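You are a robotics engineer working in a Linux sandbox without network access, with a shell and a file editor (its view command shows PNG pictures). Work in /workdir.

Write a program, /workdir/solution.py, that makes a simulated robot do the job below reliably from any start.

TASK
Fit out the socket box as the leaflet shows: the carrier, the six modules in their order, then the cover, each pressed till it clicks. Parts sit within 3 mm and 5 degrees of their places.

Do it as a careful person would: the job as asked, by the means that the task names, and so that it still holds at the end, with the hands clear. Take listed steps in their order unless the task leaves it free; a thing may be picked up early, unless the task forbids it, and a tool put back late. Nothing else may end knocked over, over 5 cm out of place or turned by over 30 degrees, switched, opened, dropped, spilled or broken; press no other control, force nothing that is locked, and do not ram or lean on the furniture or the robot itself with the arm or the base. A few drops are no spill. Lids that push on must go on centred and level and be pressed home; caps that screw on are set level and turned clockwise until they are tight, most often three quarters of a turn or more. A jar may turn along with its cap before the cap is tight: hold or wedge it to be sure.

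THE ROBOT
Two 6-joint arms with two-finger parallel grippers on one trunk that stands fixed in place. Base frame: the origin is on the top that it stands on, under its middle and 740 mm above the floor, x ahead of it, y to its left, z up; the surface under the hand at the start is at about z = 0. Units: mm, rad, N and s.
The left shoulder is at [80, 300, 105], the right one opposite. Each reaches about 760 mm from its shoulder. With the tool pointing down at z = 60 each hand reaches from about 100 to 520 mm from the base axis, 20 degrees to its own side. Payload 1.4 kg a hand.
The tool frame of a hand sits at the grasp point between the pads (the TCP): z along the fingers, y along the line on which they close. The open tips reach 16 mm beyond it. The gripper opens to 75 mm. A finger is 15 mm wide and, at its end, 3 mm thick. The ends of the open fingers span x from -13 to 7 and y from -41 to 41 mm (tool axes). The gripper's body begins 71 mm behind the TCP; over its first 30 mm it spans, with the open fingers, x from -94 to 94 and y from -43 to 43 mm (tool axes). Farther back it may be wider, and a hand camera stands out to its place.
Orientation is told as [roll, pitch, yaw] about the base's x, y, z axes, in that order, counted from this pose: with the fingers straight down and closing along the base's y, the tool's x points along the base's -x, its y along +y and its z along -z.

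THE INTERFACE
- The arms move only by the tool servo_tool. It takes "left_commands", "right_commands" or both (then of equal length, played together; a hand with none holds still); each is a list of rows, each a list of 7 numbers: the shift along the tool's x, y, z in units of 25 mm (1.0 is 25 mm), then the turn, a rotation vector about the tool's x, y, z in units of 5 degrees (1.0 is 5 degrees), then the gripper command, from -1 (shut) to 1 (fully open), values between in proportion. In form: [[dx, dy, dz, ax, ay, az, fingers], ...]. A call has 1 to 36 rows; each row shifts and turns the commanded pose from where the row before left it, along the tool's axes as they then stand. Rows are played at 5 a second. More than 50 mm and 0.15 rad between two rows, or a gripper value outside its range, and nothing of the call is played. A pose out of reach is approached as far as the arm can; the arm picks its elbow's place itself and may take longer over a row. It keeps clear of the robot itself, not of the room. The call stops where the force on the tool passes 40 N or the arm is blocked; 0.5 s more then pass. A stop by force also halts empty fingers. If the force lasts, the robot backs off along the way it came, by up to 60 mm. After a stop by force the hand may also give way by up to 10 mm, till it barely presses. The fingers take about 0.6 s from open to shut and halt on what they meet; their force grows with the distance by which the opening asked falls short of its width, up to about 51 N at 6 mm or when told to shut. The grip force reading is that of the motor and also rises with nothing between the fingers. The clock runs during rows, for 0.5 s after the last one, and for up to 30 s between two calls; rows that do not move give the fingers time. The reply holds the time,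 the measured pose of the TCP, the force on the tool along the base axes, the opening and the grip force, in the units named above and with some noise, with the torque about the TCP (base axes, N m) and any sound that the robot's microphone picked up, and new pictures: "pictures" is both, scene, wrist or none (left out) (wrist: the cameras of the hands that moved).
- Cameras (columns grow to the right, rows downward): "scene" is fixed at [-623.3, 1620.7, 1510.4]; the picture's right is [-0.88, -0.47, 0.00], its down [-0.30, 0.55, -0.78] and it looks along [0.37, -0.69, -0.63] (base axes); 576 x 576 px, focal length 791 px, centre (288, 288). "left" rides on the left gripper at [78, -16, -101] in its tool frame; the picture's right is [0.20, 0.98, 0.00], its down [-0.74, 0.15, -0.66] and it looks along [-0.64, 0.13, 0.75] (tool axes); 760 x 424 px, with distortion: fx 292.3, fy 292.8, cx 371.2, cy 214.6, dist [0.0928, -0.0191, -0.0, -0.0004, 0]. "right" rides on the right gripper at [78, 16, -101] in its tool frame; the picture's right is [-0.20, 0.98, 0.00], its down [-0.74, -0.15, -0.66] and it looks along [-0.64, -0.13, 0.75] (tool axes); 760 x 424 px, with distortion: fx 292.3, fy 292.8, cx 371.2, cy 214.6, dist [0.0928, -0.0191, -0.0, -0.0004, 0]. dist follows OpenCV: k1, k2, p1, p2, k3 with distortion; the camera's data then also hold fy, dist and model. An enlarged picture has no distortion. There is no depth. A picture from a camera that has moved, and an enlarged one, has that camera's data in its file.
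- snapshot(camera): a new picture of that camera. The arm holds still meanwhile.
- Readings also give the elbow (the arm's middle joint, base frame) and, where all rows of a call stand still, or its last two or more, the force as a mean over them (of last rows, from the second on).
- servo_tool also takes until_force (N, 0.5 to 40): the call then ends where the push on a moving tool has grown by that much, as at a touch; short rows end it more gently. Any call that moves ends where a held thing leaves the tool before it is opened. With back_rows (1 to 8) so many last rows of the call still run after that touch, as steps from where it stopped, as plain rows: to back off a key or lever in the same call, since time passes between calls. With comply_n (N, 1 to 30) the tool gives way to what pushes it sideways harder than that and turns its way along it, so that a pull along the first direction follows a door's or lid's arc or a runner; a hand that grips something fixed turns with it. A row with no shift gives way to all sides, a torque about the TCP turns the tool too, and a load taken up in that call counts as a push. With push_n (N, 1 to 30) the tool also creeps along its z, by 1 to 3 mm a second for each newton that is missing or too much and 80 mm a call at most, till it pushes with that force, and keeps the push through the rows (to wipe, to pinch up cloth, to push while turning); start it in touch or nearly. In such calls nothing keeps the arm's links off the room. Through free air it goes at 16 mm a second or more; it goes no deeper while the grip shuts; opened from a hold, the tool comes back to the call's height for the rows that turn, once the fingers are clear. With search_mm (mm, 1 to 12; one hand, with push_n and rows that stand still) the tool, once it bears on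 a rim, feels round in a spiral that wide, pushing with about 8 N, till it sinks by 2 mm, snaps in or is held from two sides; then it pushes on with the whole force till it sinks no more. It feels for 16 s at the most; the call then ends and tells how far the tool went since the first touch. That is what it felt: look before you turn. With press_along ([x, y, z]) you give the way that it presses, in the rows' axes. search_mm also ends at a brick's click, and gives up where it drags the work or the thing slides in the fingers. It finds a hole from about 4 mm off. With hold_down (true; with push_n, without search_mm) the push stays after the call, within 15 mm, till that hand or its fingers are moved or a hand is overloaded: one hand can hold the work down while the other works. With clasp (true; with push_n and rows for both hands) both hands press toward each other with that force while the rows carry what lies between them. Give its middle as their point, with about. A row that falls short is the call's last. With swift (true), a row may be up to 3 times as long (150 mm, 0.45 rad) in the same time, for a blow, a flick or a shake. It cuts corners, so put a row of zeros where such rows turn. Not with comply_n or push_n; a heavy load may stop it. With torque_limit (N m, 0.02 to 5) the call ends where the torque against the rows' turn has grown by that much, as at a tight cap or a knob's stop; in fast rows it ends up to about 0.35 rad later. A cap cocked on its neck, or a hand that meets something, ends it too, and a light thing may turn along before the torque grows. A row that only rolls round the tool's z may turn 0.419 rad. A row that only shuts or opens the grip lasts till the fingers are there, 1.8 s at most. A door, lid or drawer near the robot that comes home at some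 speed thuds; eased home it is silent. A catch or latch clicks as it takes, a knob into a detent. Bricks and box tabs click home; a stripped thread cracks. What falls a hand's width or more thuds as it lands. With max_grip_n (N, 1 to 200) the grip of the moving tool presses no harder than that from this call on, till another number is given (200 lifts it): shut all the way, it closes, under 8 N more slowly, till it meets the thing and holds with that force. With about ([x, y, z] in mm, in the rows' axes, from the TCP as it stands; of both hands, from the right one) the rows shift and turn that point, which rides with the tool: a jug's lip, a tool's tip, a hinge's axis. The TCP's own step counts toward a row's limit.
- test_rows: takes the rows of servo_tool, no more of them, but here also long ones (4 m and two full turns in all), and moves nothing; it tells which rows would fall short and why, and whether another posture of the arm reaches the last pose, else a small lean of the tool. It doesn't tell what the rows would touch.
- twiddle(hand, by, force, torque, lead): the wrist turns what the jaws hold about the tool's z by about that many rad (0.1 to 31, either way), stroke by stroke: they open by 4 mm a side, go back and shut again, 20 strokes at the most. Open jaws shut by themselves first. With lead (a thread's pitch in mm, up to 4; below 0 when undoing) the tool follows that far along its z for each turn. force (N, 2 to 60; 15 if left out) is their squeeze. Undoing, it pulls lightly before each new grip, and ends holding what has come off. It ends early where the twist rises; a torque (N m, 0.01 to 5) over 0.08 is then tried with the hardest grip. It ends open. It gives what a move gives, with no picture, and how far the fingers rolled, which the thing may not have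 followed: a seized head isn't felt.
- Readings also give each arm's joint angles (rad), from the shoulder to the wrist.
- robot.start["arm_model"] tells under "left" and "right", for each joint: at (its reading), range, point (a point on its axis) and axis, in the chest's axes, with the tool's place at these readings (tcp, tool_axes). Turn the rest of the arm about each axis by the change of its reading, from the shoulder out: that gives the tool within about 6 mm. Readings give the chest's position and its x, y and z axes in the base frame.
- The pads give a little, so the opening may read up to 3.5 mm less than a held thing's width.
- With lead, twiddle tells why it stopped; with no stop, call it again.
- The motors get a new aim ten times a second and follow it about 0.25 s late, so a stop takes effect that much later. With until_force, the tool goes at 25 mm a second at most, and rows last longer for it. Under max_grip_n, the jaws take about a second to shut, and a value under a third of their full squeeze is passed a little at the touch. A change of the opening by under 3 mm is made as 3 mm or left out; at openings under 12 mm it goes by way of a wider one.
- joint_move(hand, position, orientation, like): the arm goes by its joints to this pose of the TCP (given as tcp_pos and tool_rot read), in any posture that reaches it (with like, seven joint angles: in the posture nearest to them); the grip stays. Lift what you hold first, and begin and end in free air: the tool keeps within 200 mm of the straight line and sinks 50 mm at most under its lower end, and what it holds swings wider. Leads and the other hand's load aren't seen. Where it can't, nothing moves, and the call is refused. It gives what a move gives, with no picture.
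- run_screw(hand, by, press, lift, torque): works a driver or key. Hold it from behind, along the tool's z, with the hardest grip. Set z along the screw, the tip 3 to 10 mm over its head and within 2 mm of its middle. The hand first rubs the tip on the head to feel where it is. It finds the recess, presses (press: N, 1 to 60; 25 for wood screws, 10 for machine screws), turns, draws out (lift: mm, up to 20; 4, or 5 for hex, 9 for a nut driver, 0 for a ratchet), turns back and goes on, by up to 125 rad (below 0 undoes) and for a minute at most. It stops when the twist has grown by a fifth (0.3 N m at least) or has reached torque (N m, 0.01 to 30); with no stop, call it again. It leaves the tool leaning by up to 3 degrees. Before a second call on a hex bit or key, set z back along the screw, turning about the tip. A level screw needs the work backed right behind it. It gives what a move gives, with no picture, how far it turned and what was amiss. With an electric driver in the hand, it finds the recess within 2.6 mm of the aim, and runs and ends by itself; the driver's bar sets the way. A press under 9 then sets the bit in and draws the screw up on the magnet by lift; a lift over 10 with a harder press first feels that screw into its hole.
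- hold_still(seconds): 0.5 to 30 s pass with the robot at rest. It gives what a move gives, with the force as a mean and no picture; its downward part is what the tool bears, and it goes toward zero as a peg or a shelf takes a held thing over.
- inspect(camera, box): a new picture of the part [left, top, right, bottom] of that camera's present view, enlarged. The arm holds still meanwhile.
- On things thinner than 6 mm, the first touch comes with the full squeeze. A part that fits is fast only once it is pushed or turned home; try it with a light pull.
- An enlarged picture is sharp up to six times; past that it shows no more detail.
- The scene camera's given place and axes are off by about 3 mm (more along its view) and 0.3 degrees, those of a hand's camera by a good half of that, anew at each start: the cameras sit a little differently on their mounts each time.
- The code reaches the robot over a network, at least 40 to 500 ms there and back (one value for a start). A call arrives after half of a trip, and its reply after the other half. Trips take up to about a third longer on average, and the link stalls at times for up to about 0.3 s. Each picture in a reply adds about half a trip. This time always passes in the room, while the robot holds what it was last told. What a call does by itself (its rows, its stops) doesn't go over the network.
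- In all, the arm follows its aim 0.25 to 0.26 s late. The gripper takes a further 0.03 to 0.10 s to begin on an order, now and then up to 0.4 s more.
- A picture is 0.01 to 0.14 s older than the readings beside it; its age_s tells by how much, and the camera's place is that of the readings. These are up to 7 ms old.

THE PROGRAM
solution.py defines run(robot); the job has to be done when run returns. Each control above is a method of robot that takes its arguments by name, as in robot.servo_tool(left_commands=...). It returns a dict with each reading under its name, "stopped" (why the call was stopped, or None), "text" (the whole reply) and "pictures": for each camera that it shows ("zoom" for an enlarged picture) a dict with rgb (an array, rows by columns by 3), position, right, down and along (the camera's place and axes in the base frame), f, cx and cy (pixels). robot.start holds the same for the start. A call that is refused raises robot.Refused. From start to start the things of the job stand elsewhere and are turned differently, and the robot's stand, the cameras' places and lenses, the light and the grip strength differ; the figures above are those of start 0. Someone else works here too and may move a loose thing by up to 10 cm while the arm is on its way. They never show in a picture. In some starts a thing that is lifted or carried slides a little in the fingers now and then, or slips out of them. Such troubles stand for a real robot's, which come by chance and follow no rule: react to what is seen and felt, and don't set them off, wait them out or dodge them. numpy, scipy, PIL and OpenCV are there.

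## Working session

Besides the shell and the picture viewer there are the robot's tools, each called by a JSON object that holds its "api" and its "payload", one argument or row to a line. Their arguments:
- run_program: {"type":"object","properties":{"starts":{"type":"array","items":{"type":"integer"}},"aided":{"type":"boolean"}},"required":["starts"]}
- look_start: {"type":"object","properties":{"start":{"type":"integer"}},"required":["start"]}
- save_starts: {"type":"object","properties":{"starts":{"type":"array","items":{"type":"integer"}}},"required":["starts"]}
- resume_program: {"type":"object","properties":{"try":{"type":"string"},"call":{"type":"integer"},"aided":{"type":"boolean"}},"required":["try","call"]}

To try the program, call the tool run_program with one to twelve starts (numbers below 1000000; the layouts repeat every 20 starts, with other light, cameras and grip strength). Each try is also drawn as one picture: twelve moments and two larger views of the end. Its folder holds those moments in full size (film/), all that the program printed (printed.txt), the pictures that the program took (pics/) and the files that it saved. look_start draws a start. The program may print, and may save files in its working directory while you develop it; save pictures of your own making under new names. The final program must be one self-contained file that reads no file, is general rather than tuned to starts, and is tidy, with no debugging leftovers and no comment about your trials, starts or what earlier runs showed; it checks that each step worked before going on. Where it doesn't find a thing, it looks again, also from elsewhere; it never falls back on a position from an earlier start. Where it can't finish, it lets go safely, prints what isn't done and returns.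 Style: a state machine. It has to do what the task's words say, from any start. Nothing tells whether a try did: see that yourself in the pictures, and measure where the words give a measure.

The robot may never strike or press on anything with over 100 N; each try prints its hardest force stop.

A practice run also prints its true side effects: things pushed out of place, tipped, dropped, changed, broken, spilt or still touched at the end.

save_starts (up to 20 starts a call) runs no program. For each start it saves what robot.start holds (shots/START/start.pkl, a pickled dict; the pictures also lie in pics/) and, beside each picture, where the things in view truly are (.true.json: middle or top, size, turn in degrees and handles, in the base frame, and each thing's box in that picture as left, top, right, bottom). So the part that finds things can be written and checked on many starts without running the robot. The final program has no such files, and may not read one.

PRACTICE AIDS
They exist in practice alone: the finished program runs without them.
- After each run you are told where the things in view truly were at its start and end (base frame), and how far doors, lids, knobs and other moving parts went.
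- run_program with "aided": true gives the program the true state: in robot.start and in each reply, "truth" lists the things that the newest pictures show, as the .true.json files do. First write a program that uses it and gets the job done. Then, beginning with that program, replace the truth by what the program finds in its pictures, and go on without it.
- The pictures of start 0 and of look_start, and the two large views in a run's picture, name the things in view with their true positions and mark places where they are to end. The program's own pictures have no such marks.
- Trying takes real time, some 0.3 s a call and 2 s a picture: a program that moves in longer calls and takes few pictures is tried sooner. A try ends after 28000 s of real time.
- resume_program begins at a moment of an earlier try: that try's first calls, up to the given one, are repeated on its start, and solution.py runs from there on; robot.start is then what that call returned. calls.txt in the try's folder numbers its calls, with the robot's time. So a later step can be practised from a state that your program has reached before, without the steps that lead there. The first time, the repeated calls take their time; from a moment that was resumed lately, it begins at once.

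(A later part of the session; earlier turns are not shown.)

```bash
cd /workdir; cat src/p2*.py src/p4*.py
```

```text
# ---------------------------------------------------------------- pictures and edge fitting

def sample(image, pixels, border=cv2.BORDER_REPLICATE):
    """The image read between its pixels, at an array of (column, row) pairs."""
    grid = np.asarray(pixels, np.float32)
    values = cv2.remap(image, grid.reshape(len(grid), -1, 2), None, cv2.INTER_LINEAR, borderMode=border)
    return values.reshape(grid.shape[:-1] + image.shape[2:])


def edge_field(image, blocked):
    """Edge strength (0 to 1) times the cosine and sine of twice the edge's angle."""
    log = np.log(image + 20)
    gx, gy = cv2.Sobel(log, -1, 1, 0) / 8, cv2.Sobel(log, -1, 0, 1) / 8
    xx, yy, xy = (gx * gx).sum(2), (gy * gy).sum(2), (gx * gy).sum(2)
    field = np.dstack([yy - xx, -2 * xy]) / (xx + yy + 0.05 ** 2)[..., None]
    field[cv2.dilate(blocked, np.ones((3, 3), np.uint8)) > 0] = 0
    return field


def doubled(tangents):
    angle = 2 * np.arctan2(tangents[:, 1], tangents[:, 0])
    return np.c_[np.cos(angle), np.sin(angle)].astype(np.float32)


class View:
    """A picture, its lens, the camera's pose, the pixels that are blocked and the shapes that may screen others."""

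    def __init__(self, rgb, focal, centre, radial, camera):
        self.image = cv2.GaussianBlur(rgb.astype(np.float32), (0, 0), 0.7)
        self.focal, self.centre, self.radial = np.array(focal), np.array(centre), radial
        self.camera = camera
        self.size = np.array(rgb.shape[1::-1])
        self.blocked = np.zeros(rgb.shape[:2], np.uint8)
        self.wood = np.median(self.image[::8, ::8].reshape(-1, 3), axis=0)
        self.arm = self.joints = self.behind_fingers = None
        self.screens = []

    @classmethod
    def of(cls, picture):
        u, _, vt = np.linalg.svd(np.c_[picture['right'], picture['down'], picture['along']])
        return cls(picture['rgb'], (picture['f'], picture.get('fy', picture['f'])),
                   (picture['cx'] - 0.5, picture['cy'] - 0.5), picture.get('dist', (0, 0))[:2],
                   pose(u @ vt, picture['position']))

    def project(self, points):
        """Pixels of points given in the camera's axes."""
        flat = points[..., :2] / np.maximum(points[..., 2:], 1)
        r2 = np.minimum((flat * flat).sum(-1, keepdims=True), 3)
        return self.centre + self.focal * flat * (1 + self.radial[0] * r2 + self.radial[1] * r2 * r2)

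    def pixels(self, points):
        return self.project(carry(inverse(self.camera), points))

    def rays(self, pixels):
        flat = bent = (pixels - self.centre) / self.focal
        for _ in range(6 if self.radial[0] else 0):
            r2 = (flat * flat).sum(-1, keepdims=True)
            flat = bent / (1 + self.radial[0] * r2 + self.radial[1] * r2 * r2)
        return np.concatenate([flat, np.ones_like(flat[..., :1])], -1)

    def shows(self, pixels):
        inside = ((pixels > 3) & (pixels < self.size - 4)).all(-1)
        column, row = pixels[inside].round().astype(int).T
        inside[inside] = self.blocked[row, column] == 0
        return inside

    def screened(self, placed, points):
        """Which points of a thing at that pose lie behind one of the screens."""
        hidden = np.zeros(len(points), bool)
        for shape, at in self.screens:
            hidden |= shape.hides(carry(inverse(at) @ placed, points), carry(inverse(at), self.camera[:3, 3]))
        return hidden

    def grain(self, point):
        """About how many mm a pixel covers at that point."""
        return max(carry(inverse(self.camera), point)[2], 30) / self.focal[0]

    def block(self, hulls, margin):
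        """Blocks what lies behind convex things, each given by its corners."""
        for corners in hulls:
            local = carry(inverse(self.camera), corners)
            spread = np.linspace(local[:, None], local, 5).reshape(-1, 3)
            grown = (spread[:, None] + CORNERS * margin).reshape(-1, 3)
            grown = grown[grown[:, 2] > 0.5 * length(grown[:, :2])]
            if len(grown):
                cv2.fillConvexPoly(self.blocked, cv2.convexHull(self.project(grown).astype(np.int32)), 1)

    def balance(self, tint):
        """Takes the wood to be of this tint, and as light as most of the picture."""
        free = self.image[::6, ::6][self.blocked[::6, ::6] == 0]
        if len(free):
            self.wood = tint / tint.mean() * np.percentile(free.mean(1), 60)

    def share_shown(self, shape, placed):
        points = carry(inverse(self.camera) @ placed, shape.points[::3])
        return (self.shows(self.project(points)) & (points[:, 2] > 20)).mean()

    def patch(self, point, radius, grain):
        """The surroundings of a point, as a camera aimed at it would see them."""
        offset = carry(inverse(self.camera), point)
        aim = turn(unit(np.cross(EZ, offset)) * np.arccos(unit(offset)[2]))
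        half, focal = int(radius / grain), length(offset) / grain
        steps = np.arange(-half, half + 1) / focal
        rays = np.dstack([*np.meshgrid(steps, steps), np.ones((2 * half + 1,) * 2)]) @ aim.T
        source = self.project(rays * 1000)
        shrink = grain / self.grain(point)
        image = cv2.GaussianBlur(self.image, (0, 0), 0.4 * shrink) if shrink > 1.5 else self.image
        out = View(sample(image, source), (focal, focal), (half, half), (0, 0), self.camera @ pose(aim))
        out.blocked, out.wood = (~self.shows(source)).astype(np.uint8), self.wood
        return out


class Fit:
    """A shape's pose as seen in a view, with how well and how much of it was seen."""

    def __init__(self, view, shape, placed, prior, reaches, spots=True):
        self.view, self.shape = view, shape
        weight = np.diag(np.asarray(prior, float) ** -2) if np.ndim(prior) == 1 else prior
        grain = view.grain(carry(placed, shape.centre))
        self.pose = placed
        for reach in reaches:
            reach = max(reach / grain, 0.9)
            self.match(reach)
            for _ in range(3):
                misses, jacobian = self.misses()
                trust = 0.3 * self.strength / (misses ** 2 + (0.5 * reach) ** 2)
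                self.information = jacobian.T @ (jacobian * trust[:, None])
                pull = jacobian.T @ (trust * misses) + weight @ step_between(placed, self.pose, shape.centre)
                self.pose = nudged(self.pose, -np.linalg.solve(self.information + weight, pull), shape.centre)
        support = self.strength * np.exp(-0.5 * (self.misses()[0] / reach) ** 2)
        self.edges = float(support.sum() / (len(support) + 3))
        self.paint = self.paint_match() if spots and shape.spots else 1.0
        self.merit = self.edges * (0.3 + 0.7 * self.paint)
        self.score = self.merit * ramp(self.seen, -0.1, 0.6)

    def match(self, reach):
        """Finds the picture's edge next to each visible point of the shape's edges."""
        view, shape = self.view, self.shape
        local = inverse(view.camera) @ self.pose
        open_to_eye = ~shape.hides(shape.points, inverse(local)[:3, 3])
        points = carry(local, shape.points)
        seen = open_to_eye & (points[:, 2] > 20) & view.shows(view.project(points)) & ~view.screened(self.pose, shape.points)
        self.seen = seen.sum() / max(open_to_eye.sum(), 1)
        self.points, self.index, points = shape.points[seen], np.nonzero(seen)[0], points[seen]
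        self.strength, self.planes = np.zeros(0), np.zeros((0, 3))
        if not seen.any():
            return
        pixels = view.project(points)
        tangents = view.project(points + shape.tangents[seen] @ local[:3, :3].T) - pixels
        normals = unit(tangents) @ [[0, 1], [-1, 0]]
        offsets = np.arange(-int(2.5 * reach + 2), int(2.5 * reach + 2) + 1)
        grid = (pixels[:, None, None] + offsets[:, None, None] * normals[:, None, None]
                + np.linspace(-1, 1, 5)[:, None] * tangents[:, None, None])
        profile = sample(view.image, grid).mean(2)
        slope, offsets = length(profile[:, 2:] - profile[:, :-2]) / 2, offsets[1:-1]
        contrast = slope / (profile[:, 1:-1].mean(2) + 20)
        strength = contrast / (contrast + 0.04) * (contrast > 0.008)
        peak = np.pad((slope[:, 1:-1] >= slope[:, 2:]) & (slope[:, 1:-1] > slope[:, :-2]), ((0, 0), (1, 1)))
        merit = peak * strength * np.exp(-0.5 * (offsets / reach) ** 2)
        rows, best = np.arange(len(pixels)), np.clip(merit.argmax(1), 1, len(offsets) - 2)
        before, at, after = (slope[rows, best + k] for k in (-1, 0, 1))
        fine = np.clip(0.5 * (before - after) / np.minimum(before - 2 * at + after, -1e-6), -0.5, 0.5)
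        found = pixels + (offsets[best] + fine)[:, None] * normals
        planes = unit(np.cross(view.rays(found), view.rays(found + unit(tangents))))
        per_pixel = np.abs((planes * (view.rays(found + normals) - view.rays(found))).sum(1)) * points[:, 2]
        self.planes = planes / np.maximum(per_pixel, 1e-3)[:, None]
        self.strength = np.where(merit[rows, best] > 0, strength[rows, best], 0)

    def misses(self):
        """Distances in pixels from the matched edges, and how a nudge changes them."""
        local = inverse(self.view.camera) @ self.pose
        normals = self.planes @ local[:3, :3]
        return ((carry(local, self.points) * self.planes).sum(1),
                np.c_[normals, np.cross(self.points - self.shape.centre, normals)])

    def weight(self):
        """How firmly the fit pins the pose down, given that the camera's own pose is a little off."""
        local = inverse(self.view.camera) @ self.pose
        back, lever = local[:3, :3].T, carry(local, self.shape.centre)
        spread = np.block([[back, -back @ np.cross(np.eye(3), lever)], [np.zeros((3, 3)), back]])
        shake = np.repeat([0.7, 0.003] if self.view.arm else [4.0, 0.006], 3)
        own = np.linalg.inv(0.1 * self.information + np.diag([1e-4] * 3 + [4] * 3))
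        return np.linalg.inv(own + spread * shake ** 2 @ spread.T)

    def paint_match(self):
        """How well the spots in plain view show their paints; the worst paint counts the most."""
        shape, camera = self.shape, inverse(self.pose) @ self.view.camera
        pixels = self.view.pixels(carry(self.pose, shape.spot_points))
        seen = self.view.shows(pixels) & ~self.view.screened(self.pose, shape.spot_points)
        for eye in carry(camera, 0.16 * length(camera[:3, 3] - shape.centre) * np.array([EX, -EX, EY, -EY])):
            seen &= ~shape.hides(shape.spot_points, eye)
        if not seen.any():
            return 0.7
        paints = shape.spot_paints[seen]
        shown = paint_shares(sample(self.view.image, pixels[seen]), self.view.wood)[np.arange(len(paints)), paints]
        return float(0.5 * shown.mean() + 0.5 * min(shown[paints == p].mean() for p in set(paints)))


def ramp(value, low, high):
    return np.clip((value - low) / (high - low), 0, 1)


def paint_shares(rgb, wood):
    """How much each colour looks like each of the paints, judged against the table's wood."""
    log = np.log((rgb + 8) / (wood + 8)).astype(np.float32)
    a, b, light = log[..., 0] - log[..., 1], log[..., 1] - log[..., 2], log.mean(-1)
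    red = ramp(a - np.maximum(b, 0), 0.15, 0.3) * ramp(b, 0.18, 0.08)
    yellow = ramp(b - 0.8 * a, 0.11, 0.2) * ramp(a + 0.1 * light, -0.2, -0.1)
    green = ramp(a + 0.1 * light, -0.12, -0.22) * ramp(b - 0.5 * a, 0.02, 0.11)
    blue = ramp(b, -0.2, -0.27) * ramp(a, 0.1, 0)
    orange = ramp(a - 0.3 * b, 0.12, 0.25) * ramp(b, -0.07, 0.02)
    plain, grey = 1 - np.maximum.reduce([red, yellow, green, blue]), ramp(b, -0.06, -0.11)
    dark = plain * np.maximum(ramp(light, -0.5, -0.9), grey * ramp(light, 0.25, 0))
    white = plain * ramp(light, -0.8, -0.3) * (0.4 + 0.6 * grey * ramp(light, -0.3, 0.15))
    return np.stack([dark, white, red, yellow, green, blue, orange], -1)


def slide(view, shape, guesses, radius, grain, keep):
    """Slides each guess over the picture; gives the best few, each where it fits best."""
    middle = carry(guesses[0], shape.centre)
    depth = length(middle - view.camera[:3, 3])
    extent = shape.radius * min(1.8, depth / max(depth - 0.7 * shape.radius, 1))
    patch = view.patch(middle, extent + radius, grain)
    maps = np.dstack([edge_field(patch.image, patch.blocked),
                      paint_shares(patch.image, patch.wood) * (patch.blocked == 0)[..., None]])
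    span = int(radius / grain)
    maps = np.pad(cv2.GaussianBlur(maps, (0, 0), 1.3).transpose(2, 0, 1), ((0, 0), (span, span), (span, span)))
    windows = np.lib.stride_tricks.sliding_window_view(maps, (2 * span + 1,) * 2, (1, 2))[..., ::2, ::2]
    thin = slice(None, None, max(1, len(shape.points) // 160))
    points, tangents = shape.points[thin], shape.tangents[thin]

    def shown(model_points, local):
        pixels = patch.project(carry(local, model_points))
        open_to_eye = ~shape.hides(model_points, inverse(local)[:3, 3])
        seen = open_to_eye & ((pixels > 0) & (pixels < patch.size - 1)).all(1)
        return seen, pixels[seen], max(open_to_eye.sum(), 1)

    found = []
    for guess in guesses:
        local = inverse(patch.camera) @ guess
        seen, pixels, count = shown(points, local)
        angles = doubled(patch.project(carry(local, points[seen] + tangents[seen])) - pixels)
        column, row = pixels.round().astype(int).T
        score = np.einsum('nc,cnij->ij', angles, windows[:2, row, column]) / count
        seen, pixels, count = shown(shape.spot_points, local)
        column, row = pixels.round().astype(int).T
        score += 0.4 * windows[2 + shape.spot_paints[seen], row, column].sum(0) / max(count, 20)
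        down, right = (np.array(np.unravel_index(score.argmax(), score.shape)) * 2 - span) / patch.focal
        found.append((score.max(), patch.camera @ pose(turn((-down, right, 0))) @ local))
    found.sort(key=lambda entry: -entry[0])
    return [placed for _, placed in found[:keep]]


# ---------------------------------------------------------------- finding things

def prior_along(frame, placed, sigmas):
    """A fit's prior, given as spreads along and about the axes of a frame."""
    axes = np.kron(np.eye(2), frame[:3, :3].T @ placed[:3, :3])
    return axes.T @ np.diag(np.asarray(sigmas, float) ** -2) @ axes


def about_middle(shape, middle, rotations):
    return [pose(rotation, middle - rotation @ shape.centre) for rotation in rotations]


def seek(view, shape, guesses, radius, sigmas, keep=3, frame=np.eye(4)):
    """Fits of the shape within the radius of the guesses, the best first."""
    grain = 1.0 if shape.radius < 60 else 1.3 if shape.radius < 200 else 2.5
    reaches = [3 * grain, 2 * grain, 1.2 * grain, 0.7 * grain, 0.4 * grain]
    fits = [Fit(view, shape, start, prior_along(frame, start, sigmas), reaches)
            for start in slide(view, shape, guesses, radius, grain, keep)]
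    return sorted(fits, key=lambda fit: -fit.score)


def seek_near(view, shape, placed, radius, swing, sigmas):
    """Seeks a shape whose turn about the upright is known to within the swing."""
< truncated lines 277-286 >
...5))

    steady = fit_from(placed)
    if not radius:
        return steady
    found = seek_near(view, shape, placed, radius, swing, (radius, radius, 5, 0.05, 0.05, 0.1)).pose
    spin = turn_of(found[:3, :3] @ placed[:3, :3].T)[2]
    eye, old, new = view.camera[:3, 3], carry(placed, shape.centre), carry(found, shape.centre)
    level = eye + (new - eye) * (old - eye)[2] / min((new - eye)[2], -1)
    pushed = fit_from(about_middle(shape, level, [turns(2, spin) @ placed[:3, :3]])[0])
    return pushed if pushed.edges > steady.edges + 0.05 else steady


def seek_module(view, part, middle, radius, leaning=True):
    """Seeks a module that may lie in any way."""
    guesses = about_middle(part.shape, middle, part.attitudes(leaning))
    return seek(view, part.shape, guesses, radius, (25, 25, 10, 0.25, 0.25, 0.3), 10 if leaning else 6)


def in_fingers(view, part, tool, grasp):
    """Fits of a held part: one as it was last seen to sit, and the best one if it may have slid."""
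    placed, sigmas = tool @ inverse(grasp), (4, 2, 3, 0.03, 0.15, 0.03)
    steady = Fit(view, part.shape, placed, np.repeat([0.01, 0.0002], 3), (0.8, 0.5))
    fit = Fit(view, part.shape, placed, prior_along(tool, placed, sigmas), (3, 2, 1.3, 0.8, 0.5))
    for step, count in ((2 if part.frame else 6, 3), (3 if part.frame else 8, 11)):
        swings = sorted(np.arange(-count, count + 1) * step * DEG, key=abs)
        guesses = [nudged(tool, np.r_[0, 0, 0, swing * EY], PAD) @ inverse(grasp) for swing in swings]
        slid = seek(view, part.shape, guesses, 3 * count, sigmas, 3, tool)[0]
        fit = slid if slid.merit > fit.merit + 0.04 else fit
        if max(fit.merit, steady.merit) > 0.5:
            break
    return steady, fit


def fused(fits):
    """The pose on which several fits of one thing agree best."""
    first, centre, weights = fits[0].pose, fits[0].shape.centre, [fit.weight() for fit in fits]
    pull = sum(weight @ step_between(first, fit.pose, centre) for weight, fit in zip(weights, fits))
    return nudged(first, np.linalg.solve(sum(weights), pull), centre)


def pins_across(views, part, placed):
    """Whether the part is a socket whose two pin holes lie along its y, where they should lie along its x."""
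    darkness = np.zeros(2)
    for view, (k, axis) in product(views if part.socket else (), enumerate((EX, EY))):
        eye = carry(inverse(placed), view.camera[:3, 3])
        for hole in (BOWL_FLOOR * EZ + side * 9.5 * axis for side in (1, -1)):
            mouth = hole + (eye - hole) * (CAP_TOP - BOWL_FLOOR) / (eye[2] - BOWL_FLOOR)
            ring = turns(2, np.arange(8) * np.pi / 4) @ EX
            pixels = view.pixels(carry(placed, np.vstack([hole + ring, hole + 4.5 * ring])))
            if eye[2] > 60 and length(mouth[:2]) < 18 and view.shows(pixels).all():
                light = np.log(sample(view.image, pixels).max(1) + 10)
                darkness[k] += np.median(light[8:]) - np.median(light[:8])
    return darkness[1] > darkness[0] + 0.4


def best_views(views, shape, placed, count):
    """The views that show the most of a shape, and from nearest."""
    middle = carry(placed, shape.centre)
    merits = [view.share_shown(shape, placed) ** 2 * unit(view.camera[:3, 3] - middle)[2] / (view.grain(middle) + 0.3)
              for view in views]
    return [views[k] for k in np.argsort(merits)[::-1][:count] if merits[k] > 0.02]


class TopMap:
    """Edges and paints of several views, laid together on the level plane at one height."""

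    CELL, CORNER, CELLS = 2.5, np.array([-90.0, -760.0]), (308, 620)

    def __init__(self, views, height, earlier=None):
        """With earlier views, only the paints that have appeared since then are kept."""
        self.views, self.height = views, height
        xs, ys = (self.CORNER[k] + self.CELL * np.arange(self.CELLS[k]) for k in (0, 1))
        self.points = points = np.dstack([*np.meshgrid(xs, ys), np.full(self.CELLS[::-1], height)]).astype(np.float32)
        self.in_reach = (np.hypot(points[..., 0] - 60, np.abs(points[..., 1]) - 300) < 540) & (points[..., 0] > (-90 if earlier else 105))
        total = np.zeros(self.CELLS[::-1] + (2 + len(PAINTS),), np.float32)
        weights = np.full(self.CELLS[::-1], 0.004, np.float32)
        for view in views:
            local = carry(inverse(view.camera).astype(np.float32), points)
            pixels, steep = view.project(local), (view.camera[2, 3] - height) / length(local)
            seen = view.shows(pixels) & (local[..., 2] > 20) & (steep > 0.33)
            if seen.any():
                left, top, wide, high = cv2.boundingRect(seen.astype(np.uint8))
                window = np.s_[top:top + high, left:left + wide]
                fine = cv2.GaussianBlur(view.image, (0, 0), 0.3 * self.CELL / view.grain(points[seen].mean(0)))
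                image = sample(fine, pixels[window])
                weight = (seen * (steep / (np.abs(local[..., 2]) / view.focal[0] + 0.3)) ** 3)[window]
                layers = np.dstack([edge_field(image, (~seen[window]).astype(np.uint8)), paint_shares(image, view.wood)])
                total[window] += layers * weight[..., None]
                weights[window] += weight
        self.layers = total / weights[..., None]
        if earlier:
            before = cv2.dilate(TopMap(earlier, height).layers, np.ones((3, 3), np.uint8))
            self.layers[..., 2:] = np.maximum(self.layers - before, 0)[..., 2:]

    def peaks(self, score, count, apart):
        """Indices and places of the highest peaks."""
        score, out = score.copy(), []
        for _ in range(count):
            row, column = np.unravel_index(score.argmax(), score.shape)
            out.append(((row, column), self.CORNER + self.CELL * np.array([column, row])))
            cv2.circle(score, (int(column), int(row)), int(apart / self.CELL), -9, -1)
        return out

    def blobs(self, paint, count):
        """The middles of the strongest blobs of a paint."""
        layer = np.ascontiguousarray(self.layers[..., 2 + PAINTS.index(paint)])
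        score = (cv2.GaussianBlur(layer, (0, 0), 3.5) - cv2.GaussianBlur(layer, (0, 0), 12)) * self.in_reach
        return [np.r_[place, self.height] for index, place in self.peaks(score, count, 30) if score[index] > 0.02]

    def within(self, point, radius):
        return length(self.points[..., :2] - point[:2]) < radius

    def places(self, shape, level, yaws, count, zone=1):
        """Likely poses of a level shape whose edges at that level lie in this map's plane."""
        chosen = (np.abs(shape.points[:, 2] - level) < 6) & (np.abs(shape.tangents[:, 2]) < 0.95)
        spots = shape.spot_points[np.abs(shape.spot_points[:, 2] - level) < 6]
        channels = [0, 1] + ([2 + shape.spot_paints[0]] if len(spots) else [])
        half = int(shape.radius / self.CELL) + 2
        layers = cv2.GaussianBlur(np.ascontiguousarray(self.layers[..., channels]), (0, 0), 1.0)
        layers = np.pad(layers, ((half, half), (half, half), (0, 0)))
        scores = []
        for rotation in turns(2, yaws):
            template = np.zeros((2 * half + 1, 2 * half + 1, len(channels)), np.float32)
            column, row, _ = (shape.points[chosen] @ rotation.T / self.CELL + half).round().astype(int).T
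            np.add.at(template[..., :2], (row, column), doubled(shape.tangents[chosen] @ rotation.T) / len(row))
            if len(spots):
                column, row, _ = (spots @ rotation.T / self.CELL + half).round().astype(int).T
                template[row, column, 2] = 0.3 / len(row)
            scores.append(cv2.matchTemplate(layers, template, cv2.TM_CCORR))
        best = np.argmax(scores, axis=0)
        return [flat_pose(*place, self.height - level, yaws[best[index]])
                for index, place in self.peaks(np.max(scores, axis=0) * zone, count, 20)]


def best_of(fits):
    return max((fit for fit in fits if fit is not None), key=lambda fit: fit.score, default=None)


def find_level(views, top_map, shape, level, yaws, sigmas, count=3):
    """The best fit of a flat-lying shape anywhere in the map."""
    return best_of(seek_near(view, shape, placed, 12, 2.5 * DEG, sigmas)
                   for placed in top_map.places(shape, level, yaws, count) for view in best_views(views, shape, placed, 2))


def find_box(view, shape):
    """The best fit of the box in one view, either way round."""
    return best_of(seek_near(view, shape, placed @ flat_pose(0, 0, 0, end), 25, 4 * DEG, (30, 30, 12, 0.05, 0.05, 0.1))
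                   for placed in TopMap([view], RIM).places(shape, RIM, np.arange(0, 180, 3) * DEG, 2) for end in (0, np.pi))


def right_way_round(views, shape, placed):
    """The box's pose or that with its ends swapped: the orange gland and the label tell which."""
    ends, votes = [placed, placed @ HALF_TURN], 0
    for view in best_views(views, shape, placed, 6):
        near = seek_near(view, shape, placed, 60, 6 * DEG, (30, 30, 15, 0.06, 0.06, 0.1)).pose
        fits = [Fit(view, shape, near @ inverse(placed) @ end, (2, 2, 2, 0.02, 0.02, 0.02), (1.5, 1)) for end in ends]
        if best_of(fits).edges > 0.45:
            votes += fits[0].paint - fits[1].paint + 5 * (fits[0].edges - fits[1].edges)
    return ends[int(votes < 0)]


def find_leaflet(views, shape):
    """The leaflet's pose: its foot gives the line it stands on, its panels where along that line."""
    top_map = TopMap(views, 2)
    foot = find_level(views, top_map, shape, 2, np.arange(-140, -40, 2) * DEG, (20, 20, 5, 0.02, 0.02, 0.05))
    if foot is None or foot.edges < 0.4:
        return None
    found = flat_pose(*foot.pose[:2, 3], 0, yaw_of(foot.pose))
    fits = []
    for panels in range(-2, 3):
        placed = found @ shift(100.3 * panels)
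        own = [seek_near(view, shape, placed, 25, 0, (20, 20, 5, 0.02, 0.02, 0.03))
               for view in best_views(views, shape, found, 5)]
        fits.append((sum(fit.seen * (fit.edges - 0.3) for fit in own), placed))
    return max(fits, key=lambda entry: entry[0])[1]


def sightings(top_map, part):
    """Where the map's views may show a loose part: pairs of a merit and a pose."""
    shape, views = part.shape, top_map.views
    if part.frame:
        for placed in top_map.places(shape, 2 * shape.half[2], np.arange(0, 180, 3) * DEG, 3, top_map.in_reach):
            fit = best_of(seek_near(view, shape, placed, 12, 2.5 * DEG, (20, 20, 7, 0.08, 0.06, 0.1))
                          for view in best_views(views, shape, placed, 2))
            yield [(fit.score, fit.pose)] if fit else []
        return
    for middle in top_map.blobs(part.paint, 4) + (top_map.blobs('dark', 4) if part.paint == 'white' else []):
        chosen, found = best_views(views, shape, pose(position=middle - shape.centre), 3), []
        for fit in seek_module(chosen[0], part, middle, 28, False)[:2] if chosen else []:
            others = [seek_near(view, shape, fit.pose, 20, 0, (20, 20, 7, 0.05, 0.05, 0.05)).score for view in chosen[1:]]
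            found.append(((fit.score + max(others, default=0.3)) / 2, fit.pose))
        yield found


def candidates(top_maps, part, taken):
    """Poses at which a loose part may lie, the likeliest first, away from the places taken."""
    found, taken = [], list(taken)

    def fresh(least):
        for merit, placed in sorted(found, key=lambda entry: -entry[0]):
            middle = carry(placed, part.shape.centre)
            if merit > least and all(length(middle - place) > 22 for place in taken):
                taken.append(middle)
                yield placed

    for top_map in top_maps:
        for group in sightings(top_map, part):
            found += group
            yield from fresh(0.62)
        yield from fresh(0.5)
    yield from fresh(0.15)


def recognise(views, part, guess):
    """A loose part's pose in enlarged views of its place, and how well it fits them (0 to 1)."""
    shape, best = part.shape, (0, guess)
    for view in views:
        if part.frame:
            starts = [seek_near(view, shape, guess @ shift(along), 20, 4 * DEG, (20, 20, 10, 0.2, 0.1, 0.1))
                      for along in (0, -36, 36, -72, 72)]
        else:
            starts = seek_module(view, part, carry(guess, shape.centre), 25)[:4]
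        for start in starts:
            fits = [seek_near(other, shape, start.pose, 8, 0, (6, 6, 6, 0.1, 0.1, 0.1)) for other in views]
            placed = fused(fits)
            merit = np.mean([Fit(other, shape, placed, (1.5, 1.5, 1.5, 0.01, 0.01, 0.01), (2, 1.3, 0.8, 0.6)).score for other in views])
            if merit > best[0]:
                best = merit, placed
    merit, placed = best
    return merit, placed @ QUARTER_TURN if pins_across(views, part, placed) else placed


class Calibration:
    """Works out the box's pose and the arms' errors from all sightings of the box."""

    def __init__(self, arms, box):
        self.arms, self.sightings = arms, []
        self.place = np.r_[box[:2, 3], 0, yaw_of(box)]

    @property
    def box(self):
        return flat_pose(*self.place)

    def add(self, fit):
        view, whiten = fit.view, np.linalg.cholesky(fit.weight()).T
        self.sightings.append((view.arm, view.joints, view.camera, inverse(view.camera) @ fit.pose, fit.shape.centre, whiten))

    def misses(self, values):
        """The sightings' misses, and how far the start poses lie from where they were read."""
        box, out = flat_pose(*values[:4]), []
        for arm, calibration in zip([*self.arms, None], [*np.split(values[4:], 2), None]):
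            own = [sighting[1:] for sighting in self.sightings if sighting[0] is arm]
            if own:
                joints, cameras, seen, centres, whiten = (np.array(column) for column in zip(*own))
                if arm:
                    cameras = nudged(arm.tool_at(joints, calibration), calibration[9:15]) @ arm.given_mount
                out.append((whiten @ step_between(cameras @ seen, box, centres[0])[..., None])[..., 0])
            if arm:
                out.append(step_between(arm.forward(arm.home), arm.tool_at(arm.home, calibration)) * np.repeat([0.4, 0], 3))
        return np.vstack(out)

    def solve(self):
        values = np.concatenate([self.place] + [arm.calibration for arm in self.arms])
        weights = np.r_[0, 0, 0.1, 0, ARM_SPREADS ** -2, ARM_SPREADS ** -2]
        for tolerance in (30, 10, 5, 4):
            misses = self.misses(values)
            trust = np.repeat(1 / (1 + (length(misses) / tolerance) ** 2), 6)
            jacobian = np.array([(self.misses(values + step) - misses).ravel() for step in np.eye(len(values)) * 1e-5]).T / 1e-5
            values = values - np.linalg.solve(jacobian.T @ (jacobian * trust[:, None]) + np.diag(weights + 1e-6),
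                                              jacobian.T @ (trust * misses.ravel()) + weights * values)
        self.place = values[:4]
        for arm, calibration in zip(self.arms, np.split(values[4:], 2)):
            arm.calibration = calibration
```

```bash
cd /workdir; sed -n 20,36p src/p4*.py; cat src/p5*.py src/p6*.py
```

```text
def seek_near(view, shape, placed, radius, swing, sigmas):
    """Seeks a shape whose turn about the upright is known to within the swing."""
    step = 2.5 / shape.radius
    angles = np.arange(-int(swing / step), int(swing / step) + 1) * step
    guesses = about_middle(shape, carry(placed, shape.centre), turns(2, angles) @ placed[:3, :3])
    return seek(view, shape, guesses, radius, sigmas, 3 if swing else 1)[0]


def track(view, shape, placed, radius, swing, sigmas, frame=np.eye(4)):
    """Fits a shape that is likely still where it was, or else has been pushed a little."""
    def fit_from(start):
        return Fit(view, shape, start, prior_along(frame, start, sigmas), (3, 2, 1.3, 0.8, 0.5))

    steady = fit_from(placed)
    if not radius:
# ---------------------------------------------------------------- driving an arm

class Interrupted(Exception):
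    """A step did not go as planned; the message says how."""


class Arm(Chain):
    """Moves one arm by its joints, making up for their friction, and takes its pictures."""

    FRICTION = np.array([0.006, 0.014, 0.016, 0.013, 0.012, 0.010])
    STIFFNESS = np.array([80.0, 80, 80, 40, 10, 10])

    def __init__(self, robot, side):
        super().__init__(side)
        self.robot = robot
        self.lens = View.of(robot.start['pictures'][side])
        self.given_mount = flat_pose(0, 0, 0, -self.sign * 11.72 * DEG) @ CAMERA
        self.bias = (self.lens.camera @ inverse(self.given_mount))[:3, 3] - robot.start[side + '_tcp_pos']
        self.read(robot.start)
        self.home = self.aim = self.q
        self.in_step = False
        self.lens.block([carry(self.forward(self.q), hull) for hull in (*finger_hulls(0), body_hull())], 3)
        self.tint = self.lens.wood
        self.opening = FULL_OPEN
        self.lag = np.array([self.FRICTION, -self.FRICTION]) + (0, 0, -0.003, 0, 0, 0)
        self.held = self.held_width = self.grasp = None
        self.clicked = False

    def call(self, control, **arguments):
        """Calls a control of the robot, and listens for the click of a part."""
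        reply = getattr(self.robot, control)(**arguments)
        self.clicked = self.clicked or any(sound in reply['text'] for sound in ('snap', 'click'))
        return reply

    def read(self, reply):
        """Takes in the readings; the bias makes them agree with the places given for the camera."""
        rotation = Rotation.from_euler('xyz', reply[self.side + '_tool_rot']).as_matrix() @ DOWN
        self.q = self.backward(pose(rotation, reply[self.side + '_tcp_pos'] + self.bias), True)
        self.width = reply[self.side + '_gripper_width']
        self.reply = reply

    @property
    def tool(self):
        return self.tool_at(self.q)

    @property
    def mount(self):
        return nudged(np.eye(4), self.calibration[9:15]) @ self.given_mount

    @property
    def load(self):
        """Balls round what the hand holds, in tool axes."""
        if self.held is None:
            return None
        balls = self.held.balls()
        return np.c_[carry(inverse(self.grasp), balls[:, :3]), balls[:, 3]]

    def outlook(self, heading, reach, height, lean):
        """Joint angles for a hand that leans outward; the heading counts toward the other arm."""
        return self.joints_for(flat_pose(*self.base, -self.sign * heading) @ pose(turns(1, -lean) @ DOWN, (reach, 0, height)))

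    @property
    def parked(self):
        return self.outlook(-65 * DEG, 190, 190, 14 * DEG)

    # ------------------------------------------------------------ motion

    def get_in_step(self):
        """Tells the arm afresh where to be, so that the commanded pose is known. Needs free air."""
        aim = np.clip(self.q + self.lag.mean(0), JOINT_LOW + 0.02, JOINT_HIGH - 0.02)
        goal = self.forward(aim)
        try:
            self.read(self.call('joint_move', hand=self.side, position=(goal[:3, 3] - self.bias).tolist(),
                                orientation=Rotation.from_matrix(goal[:3, :3] @ DOWN).as_euler('xyz').tolist()))
        except self.robot.Refused:
            return
        self.aim, self.in_step = aim, not self.reply['stopped']

    def strides(self, path):
        """How long the steps of a path are, with turns counted like the shifts that a row allows."""
        steps = step_between(self.forward(path[:-1]), self.forward(path[1:]))
        return np.maximum.reduce([length(steps[:, :3]), length(steps[:, 3:]) * 330, np.abs(np.diff(path, axis=0)).max(1) * 250])

    def play(self, aims, **options):
        """Commands these joint angles, one a row."""
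        aims = np.vstack([self.aim, np.clip(aims, JOINT_LOW - 0.02, JOINT_HIGH + 0.02)])
        pieces = [1 if stride < 48 else int(stride / 25) + 1 for stride in self.strides(aims)]
        aims = np.vstack([np.linspace(a, b, n + 1)[1:] for a, b, n in zip(aims, aims[1:], pieces)])
        for first in range(0, len(aims), 36):
            poses = self.forward(np.vstack([self.aim, aims[first:first + 36]]))
            rows = step_between(poses[:-1], poses[1:]) / np.repeat([25, 5 * DEG], 3)
            rows = np.c_[rows, np.full(len(rows), 2 * self.opening / FULL_OPEN - 1)]
            try:
                self.read(self.call('servo_tool', **{self.side + '_commands': rows.tolist()}, **options))
            except self.robot.Refused as refusal:
                self.aim, self.in_step = self.q, False
                raise Interrupted(str(refusal))
            self.aim = aims[first:first + 36][-1]
            if self.reply['stopped']:
                self.aim, self.in_step = self.q, False
                raise Interrupted(self.reply['stopped'])

    def lead(self, way):
        """How far the command must lie ahead of the joints to move them that way."""
        return self.lag.mean(0) + np.clip(way / (0.6 * self.FRICTION), -1, 1) * (self.lag[0] - self.lag[1]) / 2

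    def follow(self, corners, stride):
        """Goes through these joint angles, easing in and out."""
        corners = [self.q, *corners]
        path = np.vstack([self.q] + [self.between(a, b, 6)[1:] for a, b in zip(corners, corners[1:])])
        run = np.r_[0, np.cumsum(self.strides(path) + 1e-9)]
        count = int(run[-1] / stride) + 4
        speeds = np.minimum(np.minimum(np.arange(1, count + 1), np.arange(count, 0, -1)) / 3, 1)
        path = np.array([np.interp(np.cumsum(speeds) / speeds.sum() * run[-1], run, joint) for joint in path.T]).T
        aims = path + self.lead(np.diff(np.vstack([self.q, path]), axis=0) / speeds[:, None] * min(speeds.sum(), 6))
        self.play(np.vstack([aims, aims[-1]]))

    def go(self, corners):
        """Goes through these joint angles in free air, and learns from where the joints come to rest."""
        way = corners[-1] - [self.q, *corners][-2]
        self.follow(corners, 34)
        if np.abs(self.q - corners[-1]).max() > 0.04:
            self.play([self.aim] * 2)
        if np.abs(self.q - corners[-1]).max() > 0.08:
            self.aim, self.in_step = self.q, False
            raise Interrupted('the arm fell short')
        for joint in np.nonzero(np.abs(way) > 3 * self.FRICTION)[0]:
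            side = int(way[joint] < 0)
            self.lag[side, joint] += 0.25 * (self.aim[joint] - self.q[joint] - self.lag[side, joint])

    def line(self, goal, stride=10.0):
        """Moves the tool straight to a pose, or as far toward it as it reaches."""
        start = self.tool
        way = step_between(start, goal)
        count = int(length(way[:3]) / 8 + length(way[3:]) / 0.1) + 1
        corners = self.joints_for(np.array([nudged(start, way * k / count) for k in range(1, count + 1)]))
        corners = corners[np.cumprod(self.slack(corners) > min(self.slack(self.q), 0) - 0.015) > 0]
        if len(corners):
            self.follow(corners, stride)

    def settle(self, goal, point, reach, tolerance):
        """Edges the joints on till a point of the tool, and what lies within reach of it, is where it should be."""
        weights = np.array([1, 1, 0.5, 0.5 * reach, 0.5 * reach, reach])
        for _ in range(12):
            tool = self.tool
            miss = weights * np.r_[carry(goal, point) - carry(tool, point), turn_of(goal[:3, :3] @ tool[:3, :3].T)]
            if length(miss) < tolerance:
                return True
            jacobian = weights[:, None] * self.jacobian(self.q, point)
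            way = np.linalg.solve(jacobian.T @ jacobian + 15 ** 2 * np.eye(6), jacobian.T @ miss)
            way[np.abs(way) * length(jacobian.T) < 0.3 * tolerance] = 0
            taut = self.q + self.lag.mean(0) + 0.55 * np.sign(way) * self.FRICTION
            start = np.where(way > 0, np.maximum(self.aim, taut), np.where(way < 0, np.minimum(self.aim, taut), self.aim))
            aim = start + np.sign(way) * np.clip(0.8 * np.abs(way), 0.0015, 0.02)
            aim = np.clip(aim, self.q + self.lag[1] - 0.025, self.q + self.lag[0] + 0.025)
            self.play([start, aim])
        return False

    def push(self, force, point, rest):
        """Bears down with about that force at a point of the tool, from these joint angles."""
        torques = self.jacobian(rest, point)[2] * -force / 1000
        aim = rest + self.lead(torques / self.STIFFNESS / 3) + torques / self.STIFFNESS
        self.play(np.linspace(self.aim, aim, 4)[1:])

    def relax(self):
        """Takes the strain off the joints."""
        self.play(np.linspace(self.aim, self.q + self.lag.mean(0), 4)[1:])

    def set_fingers(self, opening):
        if opening != self.opening:
            self.opening = float(np.clip(opening, 0, FULL_OPEN))
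            self.play([self.aim] * 2)

    # ------------------------------------------------------------ pictures

    def view_of(self, picture):
        view = View.of(picture)
        tool = view.camera @ inverse(self.given_mount)
        self.bias += 0.08 * np.clip((tool - self.forward(self.q))[:3, 3], -1, 1)
        self.q = self.backward(tool, True)
        view.arm, view.joints, view.camera = self, self.q, self.tool @ self.mount
        view.block([carry(self.tool, body_hull())], 2)
        view.behind_fingers = view.blocked.copy()
        view.block([carry(self.tool, hull) for hull in finger_hulls(self.width)], 2.5)
        view.balance(self.tint)
        return view

    def look(self):
        """A picture of all that the hand's camera sees."""
        return self.view_of(self.call('snapshot', camera=self.side)['pictures'][self.side])

    def look_at(self, points):
        """An enlarged picture that takes in these points as far as it can."""
        box = frame_round(self.lens.project(carry(inverse(self.tool @ self.mount), points)), self.lens.size)
        return self.view_of(self.call('inspect', camera=self.side, box=box)['pictures']['zoom'])


def frame_round(pixels, size):
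    """A box of the picture's own proportions, inside it, round the pixels that it shows."""
    low, high = np.clip(pixels.min(0), 0, size), np.clip(pixels.max(0), 0, size)
    half = size / 2 * np.clip(((high - low) / size).max(), 1 / 6, 1)
    middle = np.clip((low + high) / 2, half, size - half)
    return [int(v) for v in np.r_[middle - half, middle + half].round()]


# ---------------------------------------------------------------- what stands on the table

class Room:
    """Where the things are, as far as seen."""

    STANDS = [(shift(z=55), np.array([50.0, 36, 55])), (shift(z=23), np.array([36.0, 50, 23])),
              (pose(turns(1, -17 * DEG), (-90, 0, 370)), np.array([30.0, 30, 300])),
              *((shift(60, side * 300, 5), np.array([40.0, 104, 10])) for side in (1, -1))]

    def __init__(self, arms):
        self.arms, self.parts = arms, parts_in_order()
        self.box_shape, self.leaflet_shape = box_shape(), leaflet_shape()
        self.box, self.box_height, self.box_lost = None, 0, False
        self.leaflet, self.boards = None, []

    @property
    def loose(self):
        """The parts that are known to lie about."""
        held = [arm.held for arm in self.arms]
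        return [part for part in self.parts if part.pose is not None and not part.fitted and part not in held]

    @property
    def missing(self):
        return [part for part in self.parts if part.pose is None]

    @property
    def next_part(self):
        return next((part for part in self.parts if not part.fitted), None)

    def assembly(self):
        """The shape of the box with what has been fitted to it."""
        shape = Shape()
        shape.add(self.box_shape, np.zeros(3))
        shape.spots = self.box_shape.spots
        for part in self.parts:
            if part.fitted:
                shape.add(part.shape, part.seat[:3, 3])
        return shape.finish(3)

    def box_blocks(self):
        blocks = [(shift(z=PLATE_TOP / 2), (140, 60, PLATE_TOP / 2)), (shift(z=RIM / 2), (105, 30, RIM / 2)),
                  (shift(-117, 0, 38), (13, 12, 12))]
        blocks += [part.block(part.seat) for part in self.parts if part.fitted]
        return [(self.box @ placed, np.array(half, float)) for placed, half in blocks]

    def standing_blocks(self, without=()):
        """All that rises above the table and the boards."""
        if self.leaflet is None:
            return self.STANDS + [(shift(300, 0, 0), np.array([400.0, 900, 85])), (shift(630, 0, 150), np.array([130.0, 500, 150]))]
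        leaflet = [(self.leaflet @ SHEET @ shift(0, 150, -20), np.array([220.0, 163, 27])),
                   (self.leaflet @ shift(0, 40, 80), np.array([212.0, 65, 80]))]
        return self.STANDS + self.box_blocks() + leaflet + [part.block(part.pose) for part in self.loose if part not in without]

    def obstacles(self, arm, without=(), floor=0, planning=False):
        """What that arm can run into, leaving out the parts named."""
        blocks = self.standing_blocks(without) + [(placed @ shift(*shape.centre), shape.half) for placed, shape in self.boards]
        other = self.arms[arm is self.arms[0]]
        shoulder, elbow, pitch, wrist, _, tool = other.frames(other.parked if planning else other.q)
        hand = carry(tool, other.hand_balls(FULL_OPEN)[:, :3])
        for points in (np.array([other.base, shoulder, elbow]), np.array([elbow, pitch, wrist]), hand):
            low, high = points.min(0) - 55, points.max(0) + 55
            blocks.append((shift(*(low + high) / 2), (high - low) / 2))
        return Obstacles(blocks, floor)

    def level(self, points):
        """The height of the flat top under each point; not a number near an edge or off the known table."""
        flats = [(placed, shape.half[:2], BOARD_TOP) for placed, shape in self.boards] + [(self.leaflet, (210, 96), np.nan)]
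        known = [carry(placed, CORNERS * (*half, 0)) for placed, half, _ in flats]
        known += [carry(placed, CORNERS * half) for placed, half in self.STANDS + self.box_blocks()]
        sides = ConvexHull(np.vstack(known)[:, :2]).equations
        height = np.where((points[..., :2] @ sides[:, :2].T + sides[:, 2]).max(-1) < -10, 0.0, np.nan)
        for placed, half, top in flats:
            beyond = (np.abs(carry(inverse(placed), points)[..., :2]) - half).max(-1)
            height = np.where(beyond < -12, top, np.where(beyond < 12, np.nan, height))
        return height

    def update_views(self, views):
        """Gives the hand cameras' views their poses by the newest calibration."""
        for view in views:
            if view.arm:
                view.camera = view.arm.tool_at(view.joints) @ view.arm.mount

    def masked(self, views, box):
        """The views with the stands, the leaflet and the known loose parts blocked, and the box if so told."""
        hulls = [carry(placed, CORNERS * half) for placed, half in self.STANDS + (self.box_blocks() if box else [])]
        hulls.append(carry(self.leaflet @ SHEET, (0, 152.5, 0) + CORNERS * (210, 152.5, 1)))
        out = [copy(view) for view in views]
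        for view in out:
            view.blocked = view.blocked.copy()
            view.block(hulls, 3)
            view.block([hull for part in self.loose for hull in part.shape.hulls(part.pose)], 1)
        return out

    def block_nearer(self, view, part):
        """Blocks what stands between the camera and a part."""
        eye, hulls = view.camera[:3, 3], []
        for other in self.loose:
            if other is not part and length(other.middle - eye) < length(part.middle - eye):
                hulls += other.shape.hulls(other.pose)
        view.block(hulls, 0.5)

    def find_boards(self, views):
        """Finds the boards on which the frames and the modules were laid out."""
        top_map, self.boards = TopMap(views, BOARD_TOP), []
        for shape, frames in ((board_shape(125, 110), True), (board_shape(110, 100), False)):
            middles = [part.middle for part in self.loose if part.frame == frames]
            zone, found = top_map.within(np.mean(middles or [self.box[:3, 3]], axis=0), 110), []
            for placed in top_map.places(shape, BOARD_TOP, np.arange(0, 180, 2) * DEG, 8, zone):
                fits = [seek_near(view, shape, placed, 10, 0, (10, 10, 2, 0.01, 0.01, 0.04))
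                        for view in best_views(views, shape, placed, 4)]
                if fits:
                    placed = fused(fits)
                    merits = [Fit(fit.view, shape, placed, (2, 2, 1, 0.005, 0.005, 0.005), (2, 1)).edges for fit in fits]
                    found.append((np.mean(merits), flat_pose(*placed[:2, 3], 0, yaw_of(placed))))
            if found:
                self.boards.append((max(found, key=lambda entry: entry[0])[1], shape))
```

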